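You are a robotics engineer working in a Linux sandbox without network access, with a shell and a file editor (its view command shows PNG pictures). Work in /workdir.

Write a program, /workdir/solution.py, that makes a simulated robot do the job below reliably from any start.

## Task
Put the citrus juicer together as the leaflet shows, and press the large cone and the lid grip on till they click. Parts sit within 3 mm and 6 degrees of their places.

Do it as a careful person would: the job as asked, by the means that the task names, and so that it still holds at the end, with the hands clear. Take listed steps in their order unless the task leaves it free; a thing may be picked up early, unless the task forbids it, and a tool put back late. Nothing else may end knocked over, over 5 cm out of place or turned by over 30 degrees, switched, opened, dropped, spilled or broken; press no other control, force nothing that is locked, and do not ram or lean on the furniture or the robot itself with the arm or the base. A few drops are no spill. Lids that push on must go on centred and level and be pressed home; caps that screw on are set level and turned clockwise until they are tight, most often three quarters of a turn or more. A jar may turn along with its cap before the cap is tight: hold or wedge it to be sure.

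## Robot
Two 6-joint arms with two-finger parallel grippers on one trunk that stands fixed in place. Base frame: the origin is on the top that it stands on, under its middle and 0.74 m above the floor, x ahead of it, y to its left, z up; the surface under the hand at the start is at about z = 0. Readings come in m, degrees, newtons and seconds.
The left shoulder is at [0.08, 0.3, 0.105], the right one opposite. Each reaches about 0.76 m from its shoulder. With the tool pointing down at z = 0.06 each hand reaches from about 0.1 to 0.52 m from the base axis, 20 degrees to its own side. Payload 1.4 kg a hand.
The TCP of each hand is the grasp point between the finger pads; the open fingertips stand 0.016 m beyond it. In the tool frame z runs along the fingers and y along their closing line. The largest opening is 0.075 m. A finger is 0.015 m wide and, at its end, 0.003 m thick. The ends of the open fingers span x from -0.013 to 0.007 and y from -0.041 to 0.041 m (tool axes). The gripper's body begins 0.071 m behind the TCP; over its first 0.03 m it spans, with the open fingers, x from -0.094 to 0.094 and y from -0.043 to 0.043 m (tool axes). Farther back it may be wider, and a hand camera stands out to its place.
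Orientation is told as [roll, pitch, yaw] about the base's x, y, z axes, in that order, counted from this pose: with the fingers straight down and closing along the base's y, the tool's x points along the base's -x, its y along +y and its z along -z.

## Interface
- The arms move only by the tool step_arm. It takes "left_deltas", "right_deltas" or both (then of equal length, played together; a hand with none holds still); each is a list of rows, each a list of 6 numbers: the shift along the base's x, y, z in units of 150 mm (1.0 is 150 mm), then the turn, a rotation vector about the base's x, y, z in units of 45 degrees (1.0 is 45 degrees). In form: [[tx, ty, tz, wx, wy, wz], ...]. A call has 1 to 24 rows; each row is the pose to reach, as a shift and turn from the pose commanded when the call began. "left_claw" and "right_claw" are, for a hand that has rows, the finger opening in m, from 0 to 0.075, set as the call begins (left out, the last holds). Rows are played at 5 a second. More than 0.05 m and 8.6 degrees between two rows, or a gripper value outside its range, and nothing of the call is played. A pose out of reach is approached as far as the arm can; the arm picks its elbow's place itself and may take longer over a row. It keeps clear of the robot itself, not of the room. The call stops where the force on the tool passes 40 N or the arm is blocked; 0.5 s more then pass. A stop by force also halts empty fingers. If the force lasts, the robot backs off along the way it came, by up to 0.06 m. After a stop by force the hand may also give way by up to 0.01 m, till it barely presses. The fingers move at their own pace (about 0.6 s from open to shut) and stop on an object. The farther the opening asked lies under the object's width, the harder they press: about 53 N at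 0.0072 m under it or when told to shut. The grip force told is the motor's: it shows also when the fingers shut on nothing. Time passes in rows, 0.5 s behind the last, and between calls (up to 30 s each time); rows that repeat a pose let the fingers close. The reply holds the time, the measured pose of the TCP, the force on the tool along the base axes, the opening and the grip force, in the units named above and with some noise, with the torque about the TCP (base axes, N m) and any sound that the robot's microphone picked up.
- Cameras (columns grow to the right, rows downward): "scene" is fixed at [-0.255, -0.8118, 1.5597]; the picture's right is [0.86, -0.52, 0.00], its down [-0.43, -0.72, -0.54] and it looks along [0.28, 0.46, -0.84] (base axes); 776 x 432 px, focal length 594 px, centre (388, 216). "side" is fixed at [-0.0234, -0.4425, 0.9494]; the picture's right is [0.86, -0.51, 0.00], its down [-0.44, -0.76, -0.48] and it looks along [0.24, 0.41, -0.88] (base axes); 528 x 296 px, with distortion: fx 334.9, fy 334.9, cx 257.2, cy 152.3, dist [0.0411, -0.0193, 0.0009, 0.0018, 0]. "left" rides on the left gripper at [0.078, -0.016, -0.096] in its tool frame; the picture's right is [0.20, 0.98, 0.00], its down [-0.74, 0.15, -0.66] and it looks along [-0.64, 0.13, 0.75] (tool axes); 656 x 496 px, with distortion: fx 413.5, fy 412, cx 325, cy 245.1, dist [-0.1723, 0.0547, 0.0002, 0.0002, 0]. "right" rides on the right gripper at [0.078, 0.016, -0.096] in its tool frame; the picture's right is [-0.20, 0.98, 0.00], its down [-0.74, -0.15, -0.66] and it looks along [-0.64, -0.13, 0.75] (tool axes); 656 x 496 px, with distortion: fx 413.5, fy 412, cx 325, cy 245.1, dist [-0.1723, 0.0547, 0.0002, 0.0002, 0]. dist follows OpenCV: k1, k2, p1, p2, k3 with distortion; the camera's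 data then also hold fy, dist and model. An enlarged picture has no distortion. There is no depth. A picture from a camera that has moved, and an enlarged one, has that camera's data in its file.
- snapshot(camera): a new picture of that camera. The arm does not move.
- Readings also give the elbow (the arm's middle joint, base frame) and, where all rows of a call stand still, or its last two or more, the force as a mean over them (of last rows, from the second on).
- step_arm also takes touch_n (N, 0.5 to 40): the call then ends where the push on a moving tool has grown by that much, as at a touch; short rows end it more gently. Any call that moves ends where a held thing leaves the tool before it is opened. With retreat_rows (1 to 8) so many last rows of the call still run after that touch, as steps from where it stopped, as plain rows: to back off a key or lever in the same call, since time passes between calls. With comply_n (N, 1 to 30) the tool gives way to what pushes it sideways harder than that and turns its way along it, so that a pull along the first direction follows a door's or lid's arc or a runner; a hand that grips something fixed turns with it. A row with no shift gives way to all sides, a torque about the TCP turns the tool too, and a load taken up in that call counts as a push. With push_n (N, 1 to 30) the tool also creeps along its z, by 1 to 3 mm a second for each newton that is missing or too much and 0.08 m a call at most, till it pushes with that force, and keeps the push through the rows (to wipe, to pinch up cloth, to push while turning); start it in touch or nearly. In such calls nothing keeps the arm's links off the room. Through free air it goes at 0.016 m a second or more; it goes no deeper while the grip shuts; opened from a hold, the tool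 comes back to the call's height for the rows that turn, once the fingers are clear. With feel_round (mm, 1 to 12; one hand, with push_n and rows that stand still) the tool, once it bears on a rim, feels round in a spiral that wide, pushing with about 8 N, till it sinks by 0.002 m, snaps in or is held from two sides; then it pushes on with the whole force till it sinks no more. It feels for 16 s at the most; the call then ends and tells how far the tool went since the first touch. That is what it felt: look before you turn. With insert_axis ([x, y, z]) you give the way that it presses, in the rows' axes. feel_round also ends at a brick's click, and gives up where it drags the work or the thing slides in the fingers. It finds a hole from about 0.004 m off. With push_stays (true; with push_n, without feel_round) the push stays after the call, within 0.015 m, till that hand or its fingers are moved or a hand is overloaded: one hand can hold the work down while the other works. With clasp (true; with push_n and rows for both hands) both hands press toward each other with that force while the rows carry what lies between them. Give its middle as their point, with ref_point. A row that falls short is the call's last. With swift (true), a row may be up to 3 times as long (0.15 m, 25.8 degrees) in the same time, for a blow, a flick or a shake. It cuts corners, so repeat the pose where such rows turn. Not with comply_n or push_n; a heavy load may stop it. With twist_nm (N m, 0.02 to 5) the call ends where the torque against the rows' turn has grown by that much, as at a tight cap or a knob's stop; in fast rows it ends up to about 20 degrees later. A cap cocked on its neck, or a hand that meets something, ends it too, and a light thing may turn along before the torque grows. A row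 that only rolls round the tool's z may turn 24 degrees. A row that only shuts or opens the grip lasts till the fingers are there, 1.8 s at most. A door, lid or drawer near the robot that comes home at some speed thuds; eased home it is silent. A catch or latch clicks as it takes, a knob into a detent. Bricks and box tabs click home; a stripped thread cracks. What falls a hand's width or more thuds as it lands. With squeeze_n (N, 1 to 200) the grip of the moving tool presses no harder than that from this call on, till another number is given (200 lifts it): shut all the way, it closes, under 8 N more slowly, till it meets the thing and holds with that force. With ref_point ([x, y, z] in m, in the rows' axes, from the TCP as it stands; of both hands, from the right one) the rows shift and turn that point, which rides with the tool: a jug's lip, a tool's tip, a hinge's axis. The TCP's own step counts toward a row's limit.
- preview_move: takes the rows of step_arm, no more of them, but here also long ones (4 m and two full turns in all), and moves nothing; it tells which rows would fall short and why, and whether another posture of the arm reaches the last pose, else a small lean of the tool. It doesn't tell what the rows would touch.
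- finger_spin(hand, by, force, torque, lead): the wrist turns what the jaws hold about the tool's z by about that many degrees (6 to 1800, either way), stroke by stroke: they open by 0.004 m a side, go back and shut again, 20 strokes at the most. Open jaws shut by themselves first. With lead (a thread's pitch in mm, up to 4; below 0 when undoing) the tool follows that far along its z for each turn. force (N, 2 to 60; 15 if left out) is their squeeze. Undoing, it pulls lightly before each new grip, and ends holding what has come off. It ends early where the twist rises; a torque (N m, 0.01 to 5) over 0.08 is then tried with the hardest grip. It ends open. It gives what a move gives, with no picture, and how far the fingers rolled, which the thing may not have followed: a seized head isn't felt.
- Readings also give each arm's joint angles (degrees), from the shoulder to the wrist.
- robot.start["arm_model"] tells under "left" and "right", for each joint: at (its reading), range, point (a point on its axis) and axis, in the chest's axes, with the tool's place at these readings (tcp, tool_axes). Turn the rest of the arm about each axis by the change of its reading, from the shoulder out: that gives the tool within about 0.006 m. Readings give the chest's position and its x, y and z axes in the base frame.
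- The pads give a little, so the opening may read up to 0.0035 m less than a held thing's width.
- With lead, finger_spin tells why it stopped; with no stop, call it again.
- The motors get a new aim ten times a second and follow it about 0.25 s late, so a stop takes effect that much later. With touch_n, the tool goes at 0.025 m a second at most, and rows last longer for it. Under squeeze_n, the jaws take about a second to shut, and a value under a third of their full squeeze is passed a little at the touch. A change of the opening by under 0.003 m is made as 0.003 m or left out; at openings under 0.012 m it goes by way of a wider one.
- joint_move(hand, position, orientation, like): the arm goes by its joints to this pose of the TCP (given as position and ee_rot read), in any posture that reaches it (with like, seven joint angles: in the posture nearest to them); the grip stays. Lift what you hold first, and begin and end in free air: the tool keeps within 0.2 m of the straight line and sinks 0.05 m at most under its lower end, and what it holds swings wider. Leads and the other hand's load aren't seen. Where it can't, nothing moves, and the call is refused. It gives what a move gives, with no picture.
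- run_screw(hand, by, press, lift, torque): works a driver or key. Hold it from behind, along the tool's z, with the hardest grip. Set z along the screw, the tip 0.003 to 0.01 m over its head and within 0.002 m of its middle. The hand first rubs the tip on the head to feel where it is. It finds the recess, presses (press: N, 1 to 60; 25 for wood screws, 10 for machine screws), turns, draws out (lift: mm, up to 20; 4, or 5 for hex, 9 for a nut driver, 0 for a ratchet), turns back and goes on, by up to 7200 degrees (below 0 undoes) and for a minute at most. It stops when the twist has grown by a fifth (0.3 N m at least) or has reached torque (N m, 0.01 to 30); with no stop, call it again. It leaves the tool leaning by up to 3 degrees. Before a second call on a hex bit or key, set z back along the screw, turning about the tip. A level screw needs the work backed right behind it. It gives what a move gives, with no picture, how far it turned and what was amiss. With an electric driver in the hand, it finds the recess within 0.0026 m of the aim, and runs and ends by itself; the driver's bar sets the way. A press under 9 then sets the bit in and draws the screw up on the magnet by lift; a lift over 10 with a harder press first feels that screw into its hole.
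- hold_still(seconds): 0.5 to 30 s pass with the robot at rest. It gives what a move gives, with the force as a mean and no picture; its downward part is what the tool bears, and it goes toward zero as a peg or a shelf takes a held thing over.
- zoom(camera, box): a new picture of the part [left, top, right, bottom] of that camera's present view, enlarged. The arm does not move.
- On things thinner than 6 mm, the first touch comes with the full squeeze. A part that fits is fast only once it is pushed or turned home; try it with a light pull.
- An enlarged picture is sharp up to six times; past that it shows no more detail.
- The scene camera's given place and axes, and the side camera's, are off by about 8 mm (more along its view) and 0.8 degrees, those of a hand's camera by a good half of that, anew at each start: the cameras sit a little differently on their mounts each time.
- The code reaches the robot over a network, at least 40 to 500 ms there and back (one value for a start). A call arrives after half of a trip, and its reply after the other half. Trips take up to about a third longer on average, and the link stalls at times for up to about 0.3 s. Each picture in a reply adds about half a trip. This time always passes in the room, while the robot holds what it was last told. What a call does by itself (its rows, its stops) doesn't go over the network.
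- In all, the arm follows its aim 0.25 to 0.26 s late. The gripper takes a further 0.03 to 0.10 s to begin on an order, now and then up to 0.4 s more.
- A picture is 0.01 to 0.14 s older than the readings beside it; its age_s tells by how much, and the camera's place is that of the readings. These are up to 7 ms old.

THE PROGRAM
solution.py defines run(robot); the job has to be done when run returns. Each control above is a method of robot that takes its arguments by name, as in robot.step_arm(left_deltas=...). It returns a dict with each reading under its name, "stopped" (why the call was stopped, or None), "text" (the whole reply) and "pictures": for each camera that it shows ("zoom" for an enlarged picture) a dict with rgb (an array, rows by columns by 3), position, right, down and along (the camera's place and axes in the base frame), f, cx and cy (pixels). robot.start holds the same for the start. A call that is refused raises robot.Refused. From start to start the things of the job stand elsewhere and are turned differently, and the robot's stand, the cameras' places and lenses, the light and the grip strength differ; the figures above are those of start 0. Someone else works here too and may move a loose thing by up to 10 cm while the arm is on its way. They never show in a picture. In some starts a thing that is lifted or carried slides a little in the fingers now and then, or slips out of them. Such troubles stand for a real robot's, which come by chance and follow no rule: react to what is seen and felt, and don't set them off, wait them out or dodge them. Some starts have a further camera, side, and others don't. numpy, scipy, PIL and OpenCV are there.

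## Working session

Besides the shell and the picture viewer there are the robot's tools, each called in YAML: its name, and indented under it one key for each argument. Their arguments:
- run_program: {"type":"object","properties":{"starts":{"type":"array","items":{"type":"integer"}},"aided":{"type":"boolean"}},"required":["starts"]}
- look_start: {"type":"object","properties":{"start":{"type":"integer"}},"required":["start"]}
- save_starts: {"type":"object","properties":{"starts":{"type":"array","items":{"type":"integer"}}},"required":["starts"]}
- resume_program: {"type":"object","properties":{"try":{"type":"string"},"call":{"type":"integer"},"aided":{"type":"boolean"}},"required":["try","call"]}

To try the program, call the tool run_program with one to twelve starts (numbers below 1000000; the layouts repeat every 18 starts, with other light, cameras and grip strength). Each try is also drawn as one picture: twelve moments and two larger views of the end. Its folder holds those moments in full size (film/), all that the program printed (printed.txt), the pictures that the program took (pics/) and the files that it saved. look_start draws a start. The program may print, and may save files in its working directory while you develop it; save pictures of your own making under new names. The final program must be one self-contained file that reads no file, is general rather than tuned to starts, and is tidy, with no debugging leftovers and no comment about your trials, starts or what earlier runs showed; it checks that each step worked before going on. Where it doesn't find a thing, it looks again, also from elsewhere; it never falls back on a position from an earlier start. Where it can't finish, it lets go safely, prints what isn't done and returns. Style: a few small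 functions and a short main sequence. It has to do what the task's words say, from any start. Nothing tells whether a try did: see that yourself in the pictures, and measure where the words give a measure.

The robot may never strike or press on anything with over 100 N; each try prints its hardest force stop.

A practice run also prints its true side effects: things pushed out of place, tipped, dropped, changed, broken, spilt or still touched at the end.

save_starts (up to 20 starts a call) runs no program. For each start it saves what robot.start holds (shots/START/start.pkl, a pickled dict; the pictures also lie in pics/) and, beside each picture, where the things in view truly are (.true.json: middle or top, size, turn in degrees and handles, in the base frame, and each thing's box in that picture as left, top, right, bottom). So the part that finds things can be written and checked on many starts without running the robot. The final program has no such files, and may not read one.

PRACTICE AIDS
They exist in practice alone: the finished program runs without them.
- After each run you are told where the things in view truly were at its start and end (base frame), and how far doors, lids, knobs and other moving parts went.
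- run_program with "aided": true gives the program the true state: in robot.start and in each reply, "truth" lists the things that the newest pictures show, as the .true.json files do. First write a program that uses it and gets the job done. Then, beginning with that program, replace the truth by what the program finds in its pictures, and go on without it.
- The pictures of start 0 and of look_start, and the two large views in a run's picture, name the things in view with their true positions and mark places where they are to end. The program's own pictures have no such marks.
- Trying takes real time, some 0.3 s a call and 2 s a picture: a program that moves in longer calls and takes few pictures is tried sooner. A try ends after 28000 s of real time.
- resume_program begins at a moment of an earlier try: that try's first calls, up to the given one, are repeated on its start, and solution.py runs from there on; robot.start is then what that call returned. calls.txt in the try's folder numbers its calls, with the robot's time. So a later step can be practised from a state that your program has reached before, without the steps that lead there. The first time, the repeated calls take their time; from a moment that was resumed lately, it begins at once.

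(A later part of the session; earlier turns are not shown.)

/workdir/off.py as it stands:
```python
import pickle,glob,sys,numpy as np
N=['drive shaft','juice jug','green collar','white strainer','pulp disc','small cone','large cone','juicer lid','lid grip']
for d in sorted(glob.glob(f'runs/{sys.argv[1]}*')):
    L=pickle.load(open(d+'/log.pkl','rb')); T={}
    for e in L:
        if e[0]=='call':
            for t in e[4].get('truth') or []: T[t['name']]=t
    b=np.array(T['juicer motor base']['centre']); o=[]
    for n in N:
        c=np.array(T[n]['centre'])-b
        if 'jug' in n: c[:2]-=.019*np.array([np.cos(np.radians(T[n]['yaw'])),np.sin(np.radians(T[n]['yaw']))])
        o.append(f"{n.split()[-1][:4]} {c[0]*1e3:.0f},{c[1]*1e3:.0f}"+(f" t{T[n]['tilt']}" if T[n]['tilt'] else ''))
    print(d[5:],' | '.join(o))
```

run_program:
  starts: [72,73,74,75,76,77,80,81,84,86,88,89]
  aided: true

```text
start 72: the program ran to its end; ended at 1038 s after 511 calls; force stops 0; side effects: none; picture: runs/024_start72/film.png
truly, at the start (base frame, m): juicer motor base middle [0.399, -0.002, 0.038], turned -80.0 degrees; drive shaft middle [0.255, 0.159, 0.062], turned -85.0 degrees; juice jug middle [0.249, 0.348, 0.051], turned -111.0 degrees; green collar middle [0.325, 0.186, 0.015], turned 65.0 degrees; white strainer middle [0.297, -0.355, 0.028], turned -90.0 degrees; pulp disc middle [0.468, 0.221, 0.017], turned 10.0 degrees; small cone middle [0.202, -0.181, 0.03], turned 148.0 degrees; juicer lid middle [0.445, -0.21, 0.045], turned -90.0 degrees; large cone middle [0.418, 0.401, 0.037], turned -66.0 degrees; lid grip middle [0.445, -0.342, 0.019], turned -15.0 degrees; blue drying board middle [0.365, 0.288, 0.017], turned -85.0 degrees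; blue drying board middle [0.375, -0.28, 0.004], turned -90.0 degrees; red napkin middle [0.308, -0.572, 0.021], its own corners [[0.313, -0.552, 0.001], [0.404, -0.596, 0.002], [0.371, -0.49, 0.001], [0.207, -0.534, 0.001]], 33% lying open; juicer leaflet middle [0.669, -0.011, 0.133], turned -90.0 degrees
truly, at the end (base frame, m): juicer motor base middle [0.399, -0.002, 0.038], turned -80.0 degrees; drive shaft middle [0.399, 0.0, 0.109], turned -82.0 degrees; juice jug middle [0.381, 0.006, 0.098], turned 159.0 degrees; white strainer middle [0.399, 0.0, 0.14], turned -19.0 degrees; pulp disc middle [0.399, 0.0, 0.132], turned -26.0 degrees; small cone middle [0.399, 0.001, 0.163], turned 97.0 degrees; juicer lid middle [0.399, -0.001, 0.19], turned -65.0 degrees; large cone middle [0.399, 0.001, 0.172], turned -115.0 degrees; lid grip middle [0.399, -0.001, 0.225], turned 39.0 degrees; blue drying board middle [0.375, -0.28, 0.004], turned -90.0 degrees; blue drying board middle [0.365, 0.288, 0.017], turned -85.0 degrees; red napkin middle [0.308, -0.572, 0.021], its own corners [[0.313, -0.552, 0.001], [0.404, -0.596, 0.002], [0.371, -0.49, 0.001], [0.207, -0.534, 0.001]], 33% lying open
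calls 511 t 1037.7 cpu 122

start 73: the program ran to its end; ended at 1451 s after 640 calls; force stops 0; side effects: none; picture: runs/024_start73/film.png
truly, at the start (base frame, m): juicer motor base middle [0.395, 0.005, 0.038], turned -96.0 degrees; drive shaft middle [0.254, 0.17, 0.062], turned -89.0 degrees; juice jug middle [0.247, 0.408, 0.051], turned -62.0 degrees; green collar middle [0.336, 0.231, 0.015], turned 12.0 degrees; white strainer middle [0.293, -0.342, 0.028], turned -90.0 degrees; pulp disc middle [0.439, 0.161, 0.017], turned 177.0 degrees; small cone middle [0.216, -0.173, 0.031], turned -147.0 degrees; juicer lid middle [0.44, -0.196, 0.045], turned -90.0 degrees; large cone middle [0.415, 0.349, 0.037], turned -130.0 degrees; lid grip middle [0.528, -0.453, 0.016], turned 1.0 degrees; blue drying board middle [0.372, 0.292, 0.017], turned -89.0 degrees; blue drying board middle [0.371, -0.266, 0.004], turned -90.0 degrees; red napkin middle [0.308, -0.572, 0.021], its own corners [[0.313, -0.552, 0.001], [0.404, -0.596, 0.002], [0.371, -0.49, 0.001], [0.207, -0.534, 0.001]], 33% lying open; juicer leaflet middle [0.665, -0.033, 0.133], turned -93.0 degrees
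truly, at the end (base frame, m): juicer motor base middle [0.395, 0.005, 0.038], turned -96.0 degrees; juice jug middle [0.378, -0.002, 0.098], turned -156.0 degrees; green collar middle [0.395, 0.005, 0.109], turned -6.0 degrees; white strainer middle [0.395, 0.005, 0.14], turned -50.0 degrees; pulp disc middle [0.394, 0.005, 0.132], turned 148.0 degrees; small cone middle [0.394, 0.004, 0.163], turned -99.0 degrees; juicer lid middle [0.394, 0.005, 0.19], turned -63.0 degrees; large cone middle [0.394, 0.004, 0.172], turned 173.0 degrees; lid grip middle [0.394, 0.005, 0.225], turned 51.0 degrees; blue drying board middle [0.372, 0.292, 0.017], turned -89.0 degrees; blue drying board middle [0.371, -0.266, 0.004], turned -90.0 degrees; red napkin middle [0.308, -0.572, 0.021], its own corners [[0.313, -0.552, 0.001], [0.404, -0.596, 0.002], [0.371, -0.49, 0.001], [0.207, -0.534, 0.001]], 33% lying open
the juicer is not where it was; trying again
the juicer is not where it was; trying again
the juicer is not where it was; trying again
the large cone has left its place. Not in place: large cone
calls 640 t 1450.7 cpu 205

start 74: the program ran to its end; ended at 1051 s after 513 calls; force stops 0; side effects: none; picture: runs/024_start74/film.png
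truly, at the start (base frame, m): juicer motor base middle [0.341, 0.015, 0.038], turned -10.0 degrees; drive shaft middle [0.247, 0.176, 0.062], turned -91.0 degrees; juice jug middle [0.239, 0.431, 0.051], turned -145.0 degrees; green collar middle [0.331, 0.25, 0.015], turned -131.0 degrees; white strainer middle [0.297, -0.355, 0.028], turned -90.0 degrees; pulp disc middle [0.462, 0.183, 0.017], turned 7.0 degrees; small cone middle [0.101, -0.123, 0.023], turned 151.0 degrees; juicer lid middle [0.445, -0.21, 0.045], turned -90.0 degrees; large cone middle [0.434, 0.392, 0.037], turned 112.0 degrees; lid grip middle [0.486, -0.334, 0.019], turned -73.0 degrees; blue drying board middle [0.369, 0.294, 0.017], turned -91.0 degrees; blue drying board middle [0.375, -0.28, 0.004], turned -90.0 degrees; red napkin middle [0.308, -0.572, 0.021], its own corners [[0.313, -0.552, 0.001], [0.404, -0.596, 0.002], [0.371, -0.49, 0.001], [0.207, -0.534, 0.001]], 33% lying open; juicer leaflet middle [0.672, 0.073, 0.133], turned -91.0 degrees
truly, at the end (base frame, m): juicer motor base middle [0.341, 0.015, 0.038], turned -10.0 degrees; drive shaft middle [0.341, 0.015, 0.109], turned -130.0 degrees; juice jug middle [0.328, 0.028, 0.098], turned 136.0 degrees; green collar middle [0.341, 0.015, 0.109], turned -167.0 degrees; white strainer middle [0.341, 0.015, 0.14], turned -32.0 degrees; pulp disc middle [0.34, 0.016, 0.132], turned -14.0 degrees; small cone middle [0.341, 0.015, 0.163], turned -129.0 degrees; juicer lid middle [0.34, 0.015, 0.19], turned -60.0 degrees; large cone middle [0.341, 0.015, 0.172], turned 48.0 degrees; lid grip middle [0.34, 0.015, 0.225], turned -30.0 degrees; blue drying board middle [0.369, 0.294, 0.017], turned -91.0 degrees; blue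 drying board middle [0.375, -0.28, 0.004], turned -90.0 degrees; red napkin middle [0.308, -0.572, 0.021], its own corners [[0.313, -0.552, 0.001], [0.404, -0.596, 0.002], [0.371, -0.49, 0.001], [0.207, -0.534, 0.001]], 33% lying open
calls 513 t 1051.4 cpu 139

start 75: the program ran to its end; ended at 1050 s after 505 calls; force stops 0; side effects: none; picture: runs/024_start75/film.png
truly, at the start (base frame, m): juicer motor base middle [0.332, -0.038, 0.038], turned -100.0 degrees; drive shaft middle [0.18, 0.141, 0.062], turned -94.0 degrees; juice jug middle [0.24, 0.361, 0.051], turned -16.0 degrees; green collar middle [0.275, 0.19, 0.015], turned -138.0 degrees; white strainer middle [0.228, -0.41, 0.028], turned -91.0 degrees; pulp disc middle [0.384, 0.167, 0.017], turned 83.0 degrees; small cone middle [0.15, -0.197, 0.031], turned -19.0 degrees; juicer lid middle [0.379, -0.268, 0.045], turned -91.0 degrees; large cone middle [0.495, 0.325, 0.034], turned 78.0 degrees; lid grip middle [0.437, -0.414, 0.019], turned 98.0 degrees; blue drying board middle [0.308, 0.252, 0.017], turned -94.0 degrees; blue drying board middle [0.307, -0.336, 0.004], turned -91.0 degrees; juicer leaflet middle [0.612, -0.014, 0.133], turned -89.0 degrees; red napkin middle [0.258, -0.622, 0.021], its own corners [[0.263, -0.602, 0.001], [0.354, -0.646, 0.002], [0.321, -0.54, 0.001], [0.157, -0.584, 0.001]], 33% lying open
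truly, at the end (base frame, m): juicer motor base middle [0.332, -0.038, 0.038], turned -100.0 degrees; drive shaft middle [0.33, -0.037, 0.109], turned -100.0 degrees; juice jug middle [0.322, -0.055, 0.098], turned -118.0 degrees; green collar middle [0.331, -0.038, 0.109], turned -149.0 degrees; white strainer middle [0.33, -0.037, 0.14], turned -29.0 degrees; pulp disc middle [0.329, -0.037, 0.132], turned 60.0 degrees; small cone middle [0.33, -0.037, 0.163], turned 20.0 degrees; juicer lid middle [0.329, -0.038, 0.19], turned -70.0 degrees; large cone middle [0.33, -0.037, 0.172], turned 29.0 degrees; lid grip middle [0.329, -0.038, 0.225], turned 162.0 degrees; blue drying board middle [0.307, -0.336, 0.004], turned -91.0 degrees; blue drying board middle [0.308, 0.252, 0.017], turned -94.0 degrees; red napkin middle [0.258, -0.622, 0.021], its own corners [[0.263, -0.602, 0.001], [0.354, -0.646, 0.002], [0.321, -0.54, 0.001], [0.157, -0.584, 0.001]], 33% lying open
the lid is not where it was; trying again
calls 505 t 1050.1 cpu 128

start 76: the program ran to its end; ended at 1023 s after 502 calls; force stops 0; side effects: none; picture: runs/024_start76/film.png
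truly, at the start (base frame, m): juicer motor base middle [0.364, -0.011, 0.038], turned -85.0 degrees; drive shaft middle [0.233, 0.163, 0.062], turned -93.0 degrees; juice jug middle [0.269, 0.397, 0.051], turned -24.0 degrees; green collar middle [0.316, 0.2, 0.015], turned 11.0 degrees; white strainer middle [0.297, -0.355, 0.028], turned -90.0 degrees; pulp disc middle [0.445, 0.182, 0.017], turned -93.0 degrees; small cone middle [0.192, -0.147, 0.028], turned -143.0 degrees; juicer lid middle [0.445, -0.21, 0.045], turned -90.0 degrees; large cone middle [0.504, 0.304, 0.037], turned 8.0 degrees; lid grip middle [0.554, -0.381, 0.015], turned 113.0 degrees; blue drying board middle [0.36, 0.277, 0.017], turned -93.0 degrees; blue drying board middle [0.375, -0.28, 0.004], turned -90.0 degrees; red napkin middle [0.308, -0.572, 0.021], its own corners [[0.313, -0.552, 0.001], [0.404, -0.596, 0.002], [0.371, -0.49, 0.001], [0.207, -0.534, 0.001]], 33% lying open; juicer leaflet middle [0.653, -0.013, 0.133], turned -90.0 degrees
truly, at the end (base frame, m): juicer motor base middle [0.364, -0.011, 0.038], turned -85.0 degrees; drive shaft middle [0.364, -0.011, 0.109], turned -146.0 degrees; juice jug middle [0.357, -0.028, 0.098], turned -113.0 degrees; green collar middle [0.364, -0.011, 0.109], turned -17.0 degrees; white strainer middle [0.364, -0.011, 0.14], turned -32.0 degrees; pulp disc middle [0.363, -0.01, 0.132], turned -128.0 degrees; small cone middle [0.363, -0.01, 0.163], turned -144.0 degrees; juicer lid middle [0.364, -0.011, 0.19], turned -58.0 degrees; large cone middle [0.363, -0.01, 0.172], turned -22.0 degrees; lid grip middle [0.364, -0.011, 0.225], turned 165.0 degrees; blue drying board middle [0.36, 0.277, 0.017], turned -93.0 degrees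; blue drying board middle [0.375, -0.28, 0.004], turned -90.0 degrees; red napkin middle [0.308, -0.572, 0.021], its own corners [[0.313, -0.552, 0.001], [0.404, -0.596, 0.002], [0.371, -0.49, 0.001], [0.207, -0.534, 0.001]], 33% lying open
calls 502 t 1022.9 cpu 124

start 77: the program ran to its end; ended at 1453 s after 670 calls; force stops 0; side effects: none; picture: runs/024_start77/film.png
truly, at the start (base frame, m): juicer motor base middle [0.409, 0.009, 0.038], turned 179.0 degrees; drive shaft middle [0.255, 0.16, 0.062], turned -90.0 degrees; juice jug middle [0.249, 0.368, 0.051], turned 121.0 degrees; green collar middle [0.345, 0.137, 0.015], turned 111.0 degrees; white strainer middle [0.287, -0.338, 0.028], turned -89.0 degrees; pulp disc middle [0.465, 0.19, 0.017], turned -90.0 degrees; small cone middle [0.148, -0.134, 0.023], turned 88.0 degrees; juicer lid middle [0.432, -0.19, 0.045], turned -89.0 degrees; large cone middle [0.558, 0.294, 0.034], turned 105.0 degrees; lid grip middle [0.448, -0.466, 0.011], turned 165.0 degrees; blue drying board middle [0.375, 0.28, 0.017], turned -90.0 degrees; blue drying board middle [0.364, -0.261, 0.004], turned -89.0 degrees; red napkin middle [0.308, -0.572, 0.021], its own corners [[0.313, -0.552, 0.001], [0.404, -0.596, 0.002], [0.371, -0.49, 0.001], [0.207, -0.534, 0.001]], 33% lying open; juicer leaflet middle [0.669, 0.004, 0.133], turned -88.0 degrees
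truly, at the end (base frame, m): juicer motor base middle [0.409, 0.009, 0.038], turned 179.0 degrees; drive shaft middle [0.407, 0.008, 0.109], turned -120.0 degrees; juice jug middle [0.427, 0.006, 0.098], turned -6.0 degrees; green collar middle [0.407, 0.008, 0.109], turned 133.0 degrees; white strainer middle [0.407, 0.008, 0.14], turned -6.0 degrees; pulp disc middle [0.406, 0.008, 0.132], turned -116.0 degrees; small cone middle [0.406, 0.008, 0.163], turned 120.0 degrees; juicer lid middle [0.406, 0.008, 0.19], turned -65.0 degrees; large cone middle [0.406, 0.008, 0.172], turned 65.0 degrees; lid grip middle [0.406, 0.008, 0.225], turned 85.0 degrees; blue drying board middle [0.375, 0.28, 0.017], turned -90.0 degrees; blue drying board middle [0.364, -0.261, 0.004], turned -89.0 degrees; red napkin middle [0.308, -0.572, 0.021], its own corners [[0.313, -0.552, 0.001], [0.404, -0.596, 0.002], [0.371, -0.49, 0.001], [0.207, -0.534, 0.001]], 33% lying open
the jug is not where it was; trying again
the jug is not where it was; trying again
the jug is not where it was; trying again
the jug is not where it was; trying again
the jug is not where it was; trying again
the jug is not where it was; trying again
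the jug is not where it was; trying again
the jug is not where it was; trying again
calls 670 t 1453.2 cpu 293

start 80: the program ran to its end; ended at 1443 s after 770 calls; force stops 0; side effects: none; picture: runs/024_start80/film.png
truly, at the start (base frame, m): juicer motor base middle [0.36, -0.098, 0.038], turned -89.0 degrees; drive shaft middle [0.255, 0.06, 0.062], turned -90.0 degrees; juice jug middle [0.245, 0.301, 0.051], turned 146.0 degrees; green collar middle [0.348, 0.135, 0.015], turned 131.0 degrees; white strainer middle [0.265, -0.452, 0.028], turned -95.0 degrees; pulp disc middle [0.465, 0.09, 0.017], turned -90.0 degrees; small cone middle [0.139, 0.02, 0.023], turned -163.0 degrees; juicer lid middle [0.425, -0.32, 0.045], turned -95.0 degrees; large cone middle [0.532, 0.273, 0.037], turned 41.0 degrees; lid grip middle [0.387, -0.508, 0.019], turned -62.0 degrees; blue drying board middle [0.375, 0.18, 0.017], turned -90.0 degrees; blue drying board middle [0.349, -0.384, 0.004], turned -95.0 degrees; juicer leaflet middle [0.663, -0.079, 0.133], turned -90.0 degrees; red napkin middle [0.308, -0.672, 0.021], its own corners [[0.313, -0.652, 0.001], [0.404, -0.696, 0.002], [0.371, -0.59, 0.001], [0.207, -0.634, 0.001]], 33% lying open
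truly, at the end (base frame, m): juicer motor base middle [0.36, -0.098, 0.038], turned -89.0 degrees; drive shaft middle [0.36, -0.099, 0.109], turned -86.0 degrees; juice jug middle [0.378, -0.093, 0.098], turned 18.0 degrees; green collar middle [0.36, -0.099, 0.109], turned 103.0 degrees; white strainer middle [0.36, -0.099, 0.14], turned 4.0 degrees; pulp disc middle [0.36, -0.1, 0.132], turned 180.0 degrees; small cone middle [0.36, -0.1, 0.163], turned 157.0 degrees; juicer lid middle [0.36, -0.1, 0.19], turned -68.0 degrees; large cone middle [0.36, -0.1, 0.172], turned -18.0 degrees; lid grip middle [0.36, -0.1, 0.225], turned 8.0 degrees; blue drying board middle [0.349, -0.384, 0.004], turned -95.0 degrees; blue drying board middle [0.375, 0.18, 0.017], turned -90.0 degrees; red napkin middle [0.308, -0.672, 0.021], its own corners [[0.313, -0.652, 0.001], [0.404, -0.696, 0.002], [0.371, -0.59, 0.001], [0.207, -0.634, 0.001]], 33% lying open
the jug does not go on; trying again
the strainer slipped out; trying again
the pulp disc does not go on; trying again
calls 770 t 1442.8 cpu 162

start 81: the program ran to its end; ended at 1095 s after 506 calls; force stops 0; side effects: none; picture: runs/024_start81/film.png
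truly, at the start (base frame, m): juicer motor base middle [0.444, 0.066, 0.038], turned -84.0 degrees; drive shaft middle [0.24, 0.216, 0.062], turned -86.0 degrees; juice jug middle [0.286, 0.427, 0.051], turned -6.0 degrees; green collar middle [0.344, 0.215, 0.015], turned 68.0 degrees; white strainer middle [0.297, -0.305, 0.028], turned -90.0 degrees; pulp disc middle [0.447, 0.259, 0.017], turned -86.0 degrees; small cone middle [0.126, -0.093, 0.023], turned -147.0 degrees; juicer lid middle [0.445, -0.16, 0.045], turned -90.0 degrees; large cone middle [0.473, 0.377, 0.037], turned 81.0 degrees; lid grip middle [0.562, -0.282, 0.015], turned -105.0 degrees; blue drying board middle [0.352, 0.343, 0.017], turned -86.0 degrees; blue drying board middle [0.375, -0.23, 0.004], turned -90.0 degrees; red napkin middle [0.308, -0.522, 0.021], its own corners [[0.313, -0.502, 0.001], [0.404, -0.546, 0.002], [0.371, -0.44, 0.001], [0.207, -0.484, 0.001]], 33% lying open; juicer leaflet middle [0.676, 0.092, 0.133], turned -91.0 degrees
truly, at the end (base frame, m): juicer motor base middle [0.444, 0.066, 0.038], turned -84.0 degrees; drive shaft middle [0.444, 0.067, 0.109], turned -142.0 degrees; juice jug middle [0.45, 0.048, 0.098], turned -71.0 degrees; green collar middle [0.444, 0.067, 0.109], turned 56.0 degrees; white strainer middle [0.443, 0.067, 0.14], turned -38.0 degrees; pulp disc middle [0.443, 0.067, 0.132], turned -110.0 degrees; small cone middle [0.443, 0.067, 0.163], turned -79.0 degrees; juicer lid middle [0.443, 0.066, 0.19], turned -54.0 degrees; large cone middle [0.443, 0.067, 0.172], turned 35.0 degrees; lid grip middle [0.443, 0.066, 0.225], turned -170.0 degrees; blue drying board middle [0.352, 0.343, 0.017], turned -86.0 degrees; red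 napkin middle [0.308, -0.522, 0.021], its own corners [[0.313, -0.502, 0.001], [0.404, -0.546, 0.002], [0.371, -0.44, 0.001], [0.207, -0.484, 0.001]], 33% lying open; blue drying board middle [0.375, -0.23, 0.004], turned -90.0 degrees
calls 506 t 1094.9 cpu 175

start 84: the program ran to its end; ended at 1047 s after 516 calls; force stops 0; side effects: none; picture: runs/024_start84/film.png
truly, at the start (base frame, m): juicer motor base middle [0.337, -0.003, 0.038], turned -7.0 degrees; drive shaft middle [0.255, 0.16, 0.062], turned -90.0 degrees; juice jug middle [0.272, 0.327, 0.051], turned -145.0 degrees; green collar middle [0.33, 0.125, 0.015], turned -168.0 degrees; white strainer middle [0.297, -0.355, 0.028], turned -90.0 degrees; pulp disc middle [0.465, 0.19, 0.017], turned -90.0 degrees; small cone middle [0.151, -0.118, 0.023], turned -153.0 degrees; juicer lid middle [0.445, -0.21, 0.045], turned -90.0 degrees; large cone middle [0.484, 0.307, 0.037], turned 11.0 degrees; lid grip middle [0.325, -0.219, 0.019], turned -13.0 degrees; blue drying board middle [0.375, 0.28, 0.017], turned -90.0 degrees; blue drying board middle [0.375, -0.28, 0.004], turned -90.0 degrees; red napkin middle [0.308, -0.572, 0.021], its own corners [[0.313, -0.552, 0.001], [0.404, -0.596, 0.002], [0.371, -0.49, 0.001], [0.207, -0.534, 0.001]], 33% lying open; juicer leaflet middle [0.665, -0.027, 0.133], turned -88.0 degrees
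truly, at the end (base frame, m): juicer motor base middle [0.337, -0.003, 0.038], turned -7.0 degrees; drive shaft middle [0.337, -0.003, 0.109], turned -127.0 degrees; juice jug middle [0.324, 0.012, 0.098], turned 133.0 degrees; green collar middle [0.337, -0.002, 0.109], turned -113.0 degrees; white strainer middle [0.337, -0.002, 0.14], turned -9.0 degrees; pulp disc middle [0.336, -0.002, 0.132], turned -111.0 degrees; small cone middle [0.336, -0.003, 0.163], turned -127.0 degrees; juicer lid middle [0.336, -0.003, 0.19], turned -53.0 degrees; large cone middle [0.336, -0.003, 0.172], turned -30.0 degrees; lid grip middle [0.336, -0.003, 0.225], turned 24.0 degrees; blue drying board middle [0.375, -0.28, 0.004], turned -90.0 degrees; blue drying board middle [0.375, 0.28, 0.017], turned -90.0 degrees; red napkin middle [0.308, -0.572, 0.021], its own corners [[0.313, -0.552, 0.001], [0.404, -0.596, 0.002], [0.371, -0.49, 0.001], [0.207, -0.534, 0.001]], 33% lying open
the jug is not where it was; trying again
calls 516 t 1047.2 cpu 127

start 86: the program ran to its end; ended at 1120 s after 518 calls; force stops 0; side effects: none; picture: runs/024_start86/film.png
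truly, at the start (base frame, m): juicer motor base middle [0.326, 0.215, 0.038], turned 4.0 degrees; drive shaft middle [0.244, 0.369, 0.062], turned -85.0 degrees; juice jug middle [0.228, 0.595, 0.051], turned 127.0 degrees; green collar middle [0.349, 0.356, 0.015], turned -132.0 degrees; white strainer middle [0.278, -0.158, 0.028], turned -90.0 degrees; pulp disc middle [0.451, 0.418, 0.017], turned -85.0 degrees; small cone middle [0.221, 0.076, 0.031], turned -116.0 degrees; juicer lid middle [0.425, -0.013, 0.045], turned -90.0 degrees; large cone middle [0.408, 0.629, 0.037], turned -73.0 degrees; lid grip middle [0.499, -0.174, 0.019], turned -96.0 degrees; red napkin middle [0.308, -0.372, 0.021], its own corners [[0.313, -0.352, 0.001], [0.404, -0.396, 0.002], [0.371, -0.29, 0.001], [0.207, -0.334, 0.001]], 33% lying open; blue drying board middle [0.353, 0.499, 0.017], turned -85.0 degrees; blue drying board middle [0.355, -0.083, 0.004], turned -90.0 degrees; juicer leaflet middle [0.654, 0.223, 0.133], turned -92.0 degrees
truly, at the end (base frame, m): juicer motor base middle [0.326, 0.215, 0.038], turned 4.0 degrees; drive shaft middle [0.325, 0.214, 0.109], turned -180.0 degrees; juice jug middle [0.338, 0.229, 0.098], turned 50.0 degrees; green collar middle [0.326, 0.214, 0.109], turned -75.0 degrees; white strainer middle [0.326, 0.214, 0.14], turned -46.0 degrees; pulp disc middle [0.325, 0.214, 0.132], turned -114.0 degrees; small cone middle [0.325, 0.214, 0.163], turned -60.0 degrees; juicer lid middle [0.326, 0.213, 0.19], turned -59.0 degrees; large cone middle [0.325, 0.214, 0.172], turned -140.0 degrees; lid grip middle [0.326, 0.213, 0.225], turned -52.0 degrees; red napkin middle [0.308, -0.372, 0.021], its own corners [[0.313, -0.352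, 0.001], [0.404, -0.396, 0.002], [0.371, -0.29, 0.001], [0.207, -0.334, 0.001]], 33% lying open; blue drying board middle [0.353, 0.499, 0.017], turned -85.0 degrees; blue drying board middle [0.355, -0.083, 0.004], turned -90.0 degrees; juicer leaflet middle [0.654, 0.223, 0.133], turned -92.0 degrees
the strainer slipped out; trying again
the lid grip is not where it was; trying again
calls 518 t 1119.7 cpu 137

start 88: the program ran to its end; ended at 1020 s after 494 calls; force stops 0; side effects: none; picture: runs/024_start88/film.png
truly, at the start (base frame, m): juicer motor base middle [0.385, 0.097, 0.038], turned -1.0 degrees; drive shaft middle [0.257, 0.276, 0.062], turned -89.0 degrees; juice jug middle [0.21, 0.475, 0.051], turned -51.0 degrees; green collar middle [0.324, 0.284, 0.015], turned -167.0 degrees; white strainer middle [0.263, -0.27, 0.028], turned 180.0 degrees; pulp disc middle [0.444, 0.313, 0.017], turned -136.0 degrees; small cone middle [0.232, -0.07, 0.031], turned 46.0 degrees; juicer lid middle [0.445, -0.11, 0.045], turned -90.0 degrees; large cone middle [0.527, 0.48, 0.037], turned -119.0 degrees; lid grip middle [0.494, -0.304, 0.019], turned 116.0 degrees; blue drying board middle [0.375, 0.398, 0.017], turned -89.0 degrees; blue drying board middle [0.375, -0.18, 0.004], turned -90.0 degrees; red napkin middle [0.308, -0.472, 0.021], its own corners [[0.313, -0.452, 0.001], [0.404, -0.496, 0.002], [0.371, -0.39, 0.001], [0.207, -0.434, 0.001]], 33% lying open; juicer leaflet middle [0.665, 0.123, 0.133], turned -93.0 degrees
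truly, at the end (base frame, m): juicer motor base middle [0.385, 0.097, 0.038], turned -1.0 degrees; drive shaft middle [0.385, 0.097, 0.109], turned -64.0 degrees; juice jug middle [0.37, 0.085, 0.098], turned -141.0 degrees; green collar middle [0.385, 0.097, 0.109], turned 160.0 degrees; white strainer middle [0.385, 0.097, 0.14], turned -165.0 degrees; pulp disc middle [0.385, 0.098, 0.132], turned -167.0 degrees; small cone middle [0.385, 0.098, 0.163], turned 119.0 degrees; juicer lid middle [0.385, 0.098, 0.19], turned -76.0 degrees; large cone middle [0.385, 0.098, 0.172], turned -158.0 degrees; lid grip middle [0.385, 0.098, 0.225], turned 154.0 degrees; red napkin middle [0.308, -0.472, 0.021], its own corners [[0.313, -0.452, 0.001], [0.404, -0.496, 0.002], [0.371, -0.39, 0.001], [0.207, -0.434, 0.001]], 33% lying open; blue drying board middle [0.375, 0.398, 0.017], turned -89.0 degrees; blue drying board middle [0.375, -0.18, 0.004], turned -90.0 degrees
calls 494 t 1019.8 cpu 115

start 89: the program ran to its end; ended at 1151 s after 551 calls; force stops 0; side effects: none; picture: runs/024_start89/film.png
truly, at the start (base frame, m): juicer motor base middle [0.404, 0.005, 0.038], turned -107.0 degrees; drive shaft middle [0.23, 0.185, 0.062], turned -95.0 degrees; juice jug middle [0.29, 0.37, 0.051], turned 85.0 degrees; green collar middle [0.308, 0.204, 0.015], turned 123.0 degrees; white strainer middle [0.253, -0.377, 0.028], turned -89.0 degrees; pulp disc middle [0.442, 0.198, 0.017], turned -95.0 degrees; small cone middle [0.14, -0.147, 0.023], turned -23.0 degrees; juicer lid middle [0.445, -0.21, 0.045], turned -90.0 degrees; large cone middle [0.422, 0.309, 0.037], turned -101.0 degrees; lid grip middle [0.499, -0.354,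 0.019], turned 148.0 degrees; blue drying board middle [0.36, 0.295, 0.017], turned -95.0 degrees; blue drying board middle [0.375, -0.28, 0.004], turned -90.0 degrees; red napkin middle [0.308, -0.572, 0.021], its own corners [[0.313, -0.552, 0.001], [0.404, -0.596, 0.002], [0.371, -0.49, 0.001], [0.207, -0.534, 0.001]], 33% lying open; juicer leaflet middle [0.66, 0.03, 0.133], turned -91.0 degrees
truly, at the end (base frame, m): juicer motor base middle [0.404, 0.005, 0.038], turned -107.0 degrees; drive shaft middle [0.404, 0.005, 0.109], turned -106.0 degrees; juice jug middle [0.422, 0.013, 0.098], turned 24.0 degrees; green collar middle [0.404, 0.005, 0.109], turned 104.0 degrees; white strainer middle [0.404, 0.006, 0.14], turned -17.0 degrees; pulp disc middle [0.404, 0.006, 0.132], turned -106.0 degrees; small cone middle [0.404, 0.006, 0.163], turned 14.0 degrees; juicer lid middle [0.405, 0.006, 0.19], turned -63.0 degrees; large cone middle [0.404, 0.006, 0.172], turned -142.0 degrees; lid grip middle [0.405, 0.006, 0.225], turned -170.0 degrees; blue drying board middle [0.36, 0.295, 0.017], turned -95.0 degrees; blue drying board middle [0.375, -0.28, 0.004], turned -90.0 degrees; red napkin middle [0.308, -0.572, 0.021], its own corners [[0.313, -0.552, 0.001], [0.404, -0.596, 0.002], [0.371, -0.49, 0.001], [0.207, -0.534, 0.001]], 33% lying open
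calls 551 t 1151.0 cpu 145
```

```bash
cd /workdir && ls && wc -l src/*.py && python sm.py 024 && python off.py 024
```

```text
a.txt
at.sh
b.txt
cal.pkl
dev.py
devfoot.py
e1.py
e2.py
e3.py
e4.py
e5.py
e6.py
ed.py
finger.pkl
finger2.pkl
fr.py
fr2.py
gaps.py
hand.py
kin.py
lg.sh
mk.sh
mont.py
off.py
part.sh
pics
runs
shapes0.py
shots
show.py
sm.py
solution.py
src
src_old1
src_old2
src_old3
src_old4
st1.py
start0
t1.py
t10.py
t11.py
t12.py
t13.py
t14.py
t15.py
t16.py
t17.py
t18.py
t19.py
t2.py
t20.py
t21.py
t3.py
t30.py
t31.py
t32.py
t32a.txt
t32b.txt
t33.py
t34.py
t35.py
t4.py
t5.py
t6.py
t7.py
t8.py
t9.py
tr.py
u.py
v
vis.py
x1.py
x2.py
x3.py
x4.py
x5.py
  233 src/a_geometry.py
   70 src/b_parts.py
  174 src/c_vision.py
  199 src/d_belief.py
  214 src/e_arm.py
  270 src/f_plan.py
  181 src/g_search.py
  287 src/h_job.py
 1628 total
024_start72 #511 t1038 | shaft l v 0.3 0.1 | jug l 0.3 v 21.9 v 0.9 0.4 | collar l v 0.3 0.1 | strainer r v 1.0 0.5 | pulp disc l v 0.8 0.5 | small cone r v~~~~ 0.3 0.6 | large cone l 0.4 v P *snap#402 | lid r v 1.3 0.7 | lid grip r 0.4 v P *snap#496
024_start73 #640 t1451 | shaft r v 0.5 0.2 | jug l 0.4 v 1.7 0.4 | collar l v 0.3 0.1 | strainer r v 2.2 0.5 | pulp disc l v 1.0 0.5 | small cone r v~~ 0.6 0.4 | large cone l 0.2 v P *snap#392 | lid r v 1.4 0.4 | lid grip r REGRASP lay | lid grip r REGRASP lay | lid grip r 
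   !#508 the juicer is not where it was
   lay | lid grip r 
   !#537 the juicer is not where it was
   lay | lid grip r 
   !#565 the juicer is not where it was
   lay | lid grip r 0.5 v P *snap#619 
   !#638 the large cone has left its place
  
024_start74 #513 t1051 | shaft l v 0.1 1.0 | jug l 1.0 v 0.6 0.3 | collar l v 0.6 0.2 | strainer r v 2.0 0.4 | pulp disc l v 0.1 0.2 | small cone l v~~~~ 0.4 0.4 | large cone l 0.5 v P *snap#402 | lid r v 0.9 0.4 | lid grip r 0.4 v P *snap#496
024_start75 #505 t1050 | shaft r v 0.1 0.2 | jug l 0.4 v 2.2 0.9 | collar l v 0.6 0.4 | strainer r v 2.6 0.3 | pulp disc l v 0.6 0.4 | small cone l v 0.7 0.3 | large cone l 0.5 v P *snap#374 | lid r 
   !#387 the lid is not where it was
   | lid r v 1.3 0.3 | lid grip r 0.2 v P *snap#489
024_start76 #502 t1023 | shaft l v 0.1 0.1 | jug l 0.2 v 0.8 1.7 | collar l v 0.4 0.4 | strainer r v 1.3 0.5 | pulp disc l v 0.5 0.1 | small cone r v~~~~ 1.4 0.3 | large cone l 0.7 v P *snap#393 | lid r v 2.7 0.3 | lid grip r 0.5 v P *snap#487
024_start77 #670 t1453 
   !#42 the jug is not where it was
   
   !#73 the jug is not where it was
   
   !#101 the jug is not where it was
   | shaft r v 0.2 0.4 
   !#177 the jug is not where it was
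   
   !#180 the jug is not where it was
   
   !#183 the jug is not where it was
   
   !#186 the jug is not where it was
   
   !#189 the jug is not where it was
   | jug l 0.4 v 0.6 0.4 | collar l v 0.4 0.0 | strainer r v 2.7 0.5 | pulp disc l v 1.4 0.2 | small cone l v~~~~~~~~~ 0.8 0.4 | large cone l 0.3 v P *snap#505 | lid r v 1.7 0.5 | lid grip r REGRASP lay | lid grip r REGRASP lay | lid grip l 0.4 v P *snap#655
024_start80 #770 t1443 | shaft r v 0.5 0.1 | jug l 0.3 v 24.8 v 24.1 v 23.3 v 23.9 
   !#189 the jug does not go on
   lay | jug l 1.0 v 0.6 0.7 | collar r v 0.2 0.2 | strainer r 
   !#325 the strainer slipped out
   | strainer r v 3.3 0.4 | pulp disc l v 42.6 v 42.4 v 41.8 v 42.5 
   !#484 the pulp disc does not go on
   lay | pulp disc r v 0.5 0.4 | small cone r v 0.9 0.5 | large cone l 0.5 v v P *snap#652 | lid r v 1.3 0.9 | lid grip r 0.2 v P *snap#754
024_start81 #506 t1095 | shaft l v 0.3 0.2 | jug l 0.2 v 1.5 0.6 | collar l v 0.8 0.2 | strainer r v 2.1 0.4 | pulp disc l v 0.8 0.4 | small cone l v~ 0.5 0.4 | large cone l 0.8 v P *snap#381 | lid l v 1.3 0.4 | lid grip r REGRASP lay | lid grip l 0.3 v P *snap#492
024_start84 #516 t1047 | shaft l v 2.2 0.4 
   !#88 the jug is not where it was
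   | jug l 0.6 v 1.7 1.3 | collar l v 0.6 0.5 | strainer r v 1.5 0.3 | pulp disc l v 0.2 0.1 | small cone r v~~ 1.2 0.7 | large cone l 0.7 v P *snap#388 | lid r v 1.0 0.7 | lid grip r 0.6 v P *snap#500
024_start86 #518 t1120 | shaft l v 0.2 0.1 | jug l 0.1 v 0.5 0.8 | collar l v 0.5 0.4 | strainer l 
   !#197 the strainer slipped out
   | strainer l v 2.4 0.2 | pulp disc l v 0.2 0.3 | small cone l v~ 0.4 0.1 | large cone l 0.5 v P *snap#380 | lid l v 0.8 0.3 | lid grip l 
   !#438 the lid grip is not where it was
   | lid grip l 0.5 v v P *snap#500
024_start88 #494 t1020 | shaft l v 0.0 0.0 | jug l 0.1 v 1.6 0.5 | collar l v 0.5 0.6 | strainer r v 2.3 0.7 | pulp disc l v 0.6 0.5 | small cone l v~~~~ 0.6 0.4 | large cone l 0.6 v P *snap#386 | lid l v 0.4 0.5 | lid grip r 0.5 v P *snap#479
024_start89 #551 t1151 | shaft l v 0.4 0.4 | jug l 0.3 v 1.0 1.0 | collar l v 9.2 v 0.4 0.3 | strainer r v 3.3 0.6 | pulp disc l v 1.2 0.4 | small cone l v~~~~~~~~ 0.6 0.4 | large cone l 0.3 v P *snap#434 | lid r v 0.3 0.6 | lid grip r 0.5 v P *snap#529
024_start72 shaf 0,2 t2 | jug -0,1 | coll 0,1 | stra 0,2 | disc 0,2 | cone 0,3 | cone 0,3 | lid 0,1 | grip 0,1
024_start73 shaf -1,0 | jug 0,1 | coll 0,0 | stra 0,0 | disc -1,0 | cone -1,-1 | cone -1,-1 | lid -1,0 | grip -1,0
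024_start74 shaf 0,0 | jug 1,-0 | coll 0,0 | stra 0,0 | disc -1,1 | cone 0,0 | cone 0,0 | lid -1,0 | grip -1,0
024_start75 shaf -2,1 t1 | jug -1,-0 | coll -1,0 | stra -2,1 | disc -3,1 | cone -2,1 | cone -2,1 | lid -3,0 | grip -3,0
024_start76 shaf 0,0 t1 | jug 0,0 | coll 0,0 | stra 0,0 | disc -1,1 | cone -1,1 | cone -1,1 | lid 0,0 | grip 0,0
024_start77 shaf -2,-1 t2 | jug -1,-1 | coll -2,-1 | stra -2,-1 | disc -3,-1 | cone -3,-1 | cone -3,-1 | lid -3,-1 | grip -3,-1
024_start80 shaf 0,-1 t1 | jug -0,-1 | coll 0,-1 | stra 0,-1 | disc 0,-2 | cone 0,-2 | cone 0,-2 | lid 0,-2 | grip 0,-2
024_start81 shaf 0,1 t1 | jug -0,-0 | coll 0,1 | stra -1,1 | disc -1,1 | cone -1,1 | cone -1,1 | lid -1,0 | grip -1,0
024_start84 shaf 0,0 t1 | jug -0,1 | coll 0,1 | stra 0,1 | disc -1,1 | cone -1,0 | cone -1,0 | lid -1,0 | grip -1,0
024_start86 shaf -1,-1 t1 | jug -0,-1 | coll 0,-1 | stra 0,-1 | disc -1,-1 | cone -1,-1 | cone -1,-1 | lid 0,-2 | grip 0,-2
024_start88 shaf 0,0 | jug -0,-0 | coll 0,0 | stra 0,0 | disc 0,1 | cone 0,1 | cone 0,1 | lid 0,1 | grip 0,1
024_start89 shaf 0,0 | jug 1,0 | coll 0,0 | stra 0,1 | disc 0,1 | cone 0,1 | cone 0,1 | lid 1,1 | grip 1,1
```

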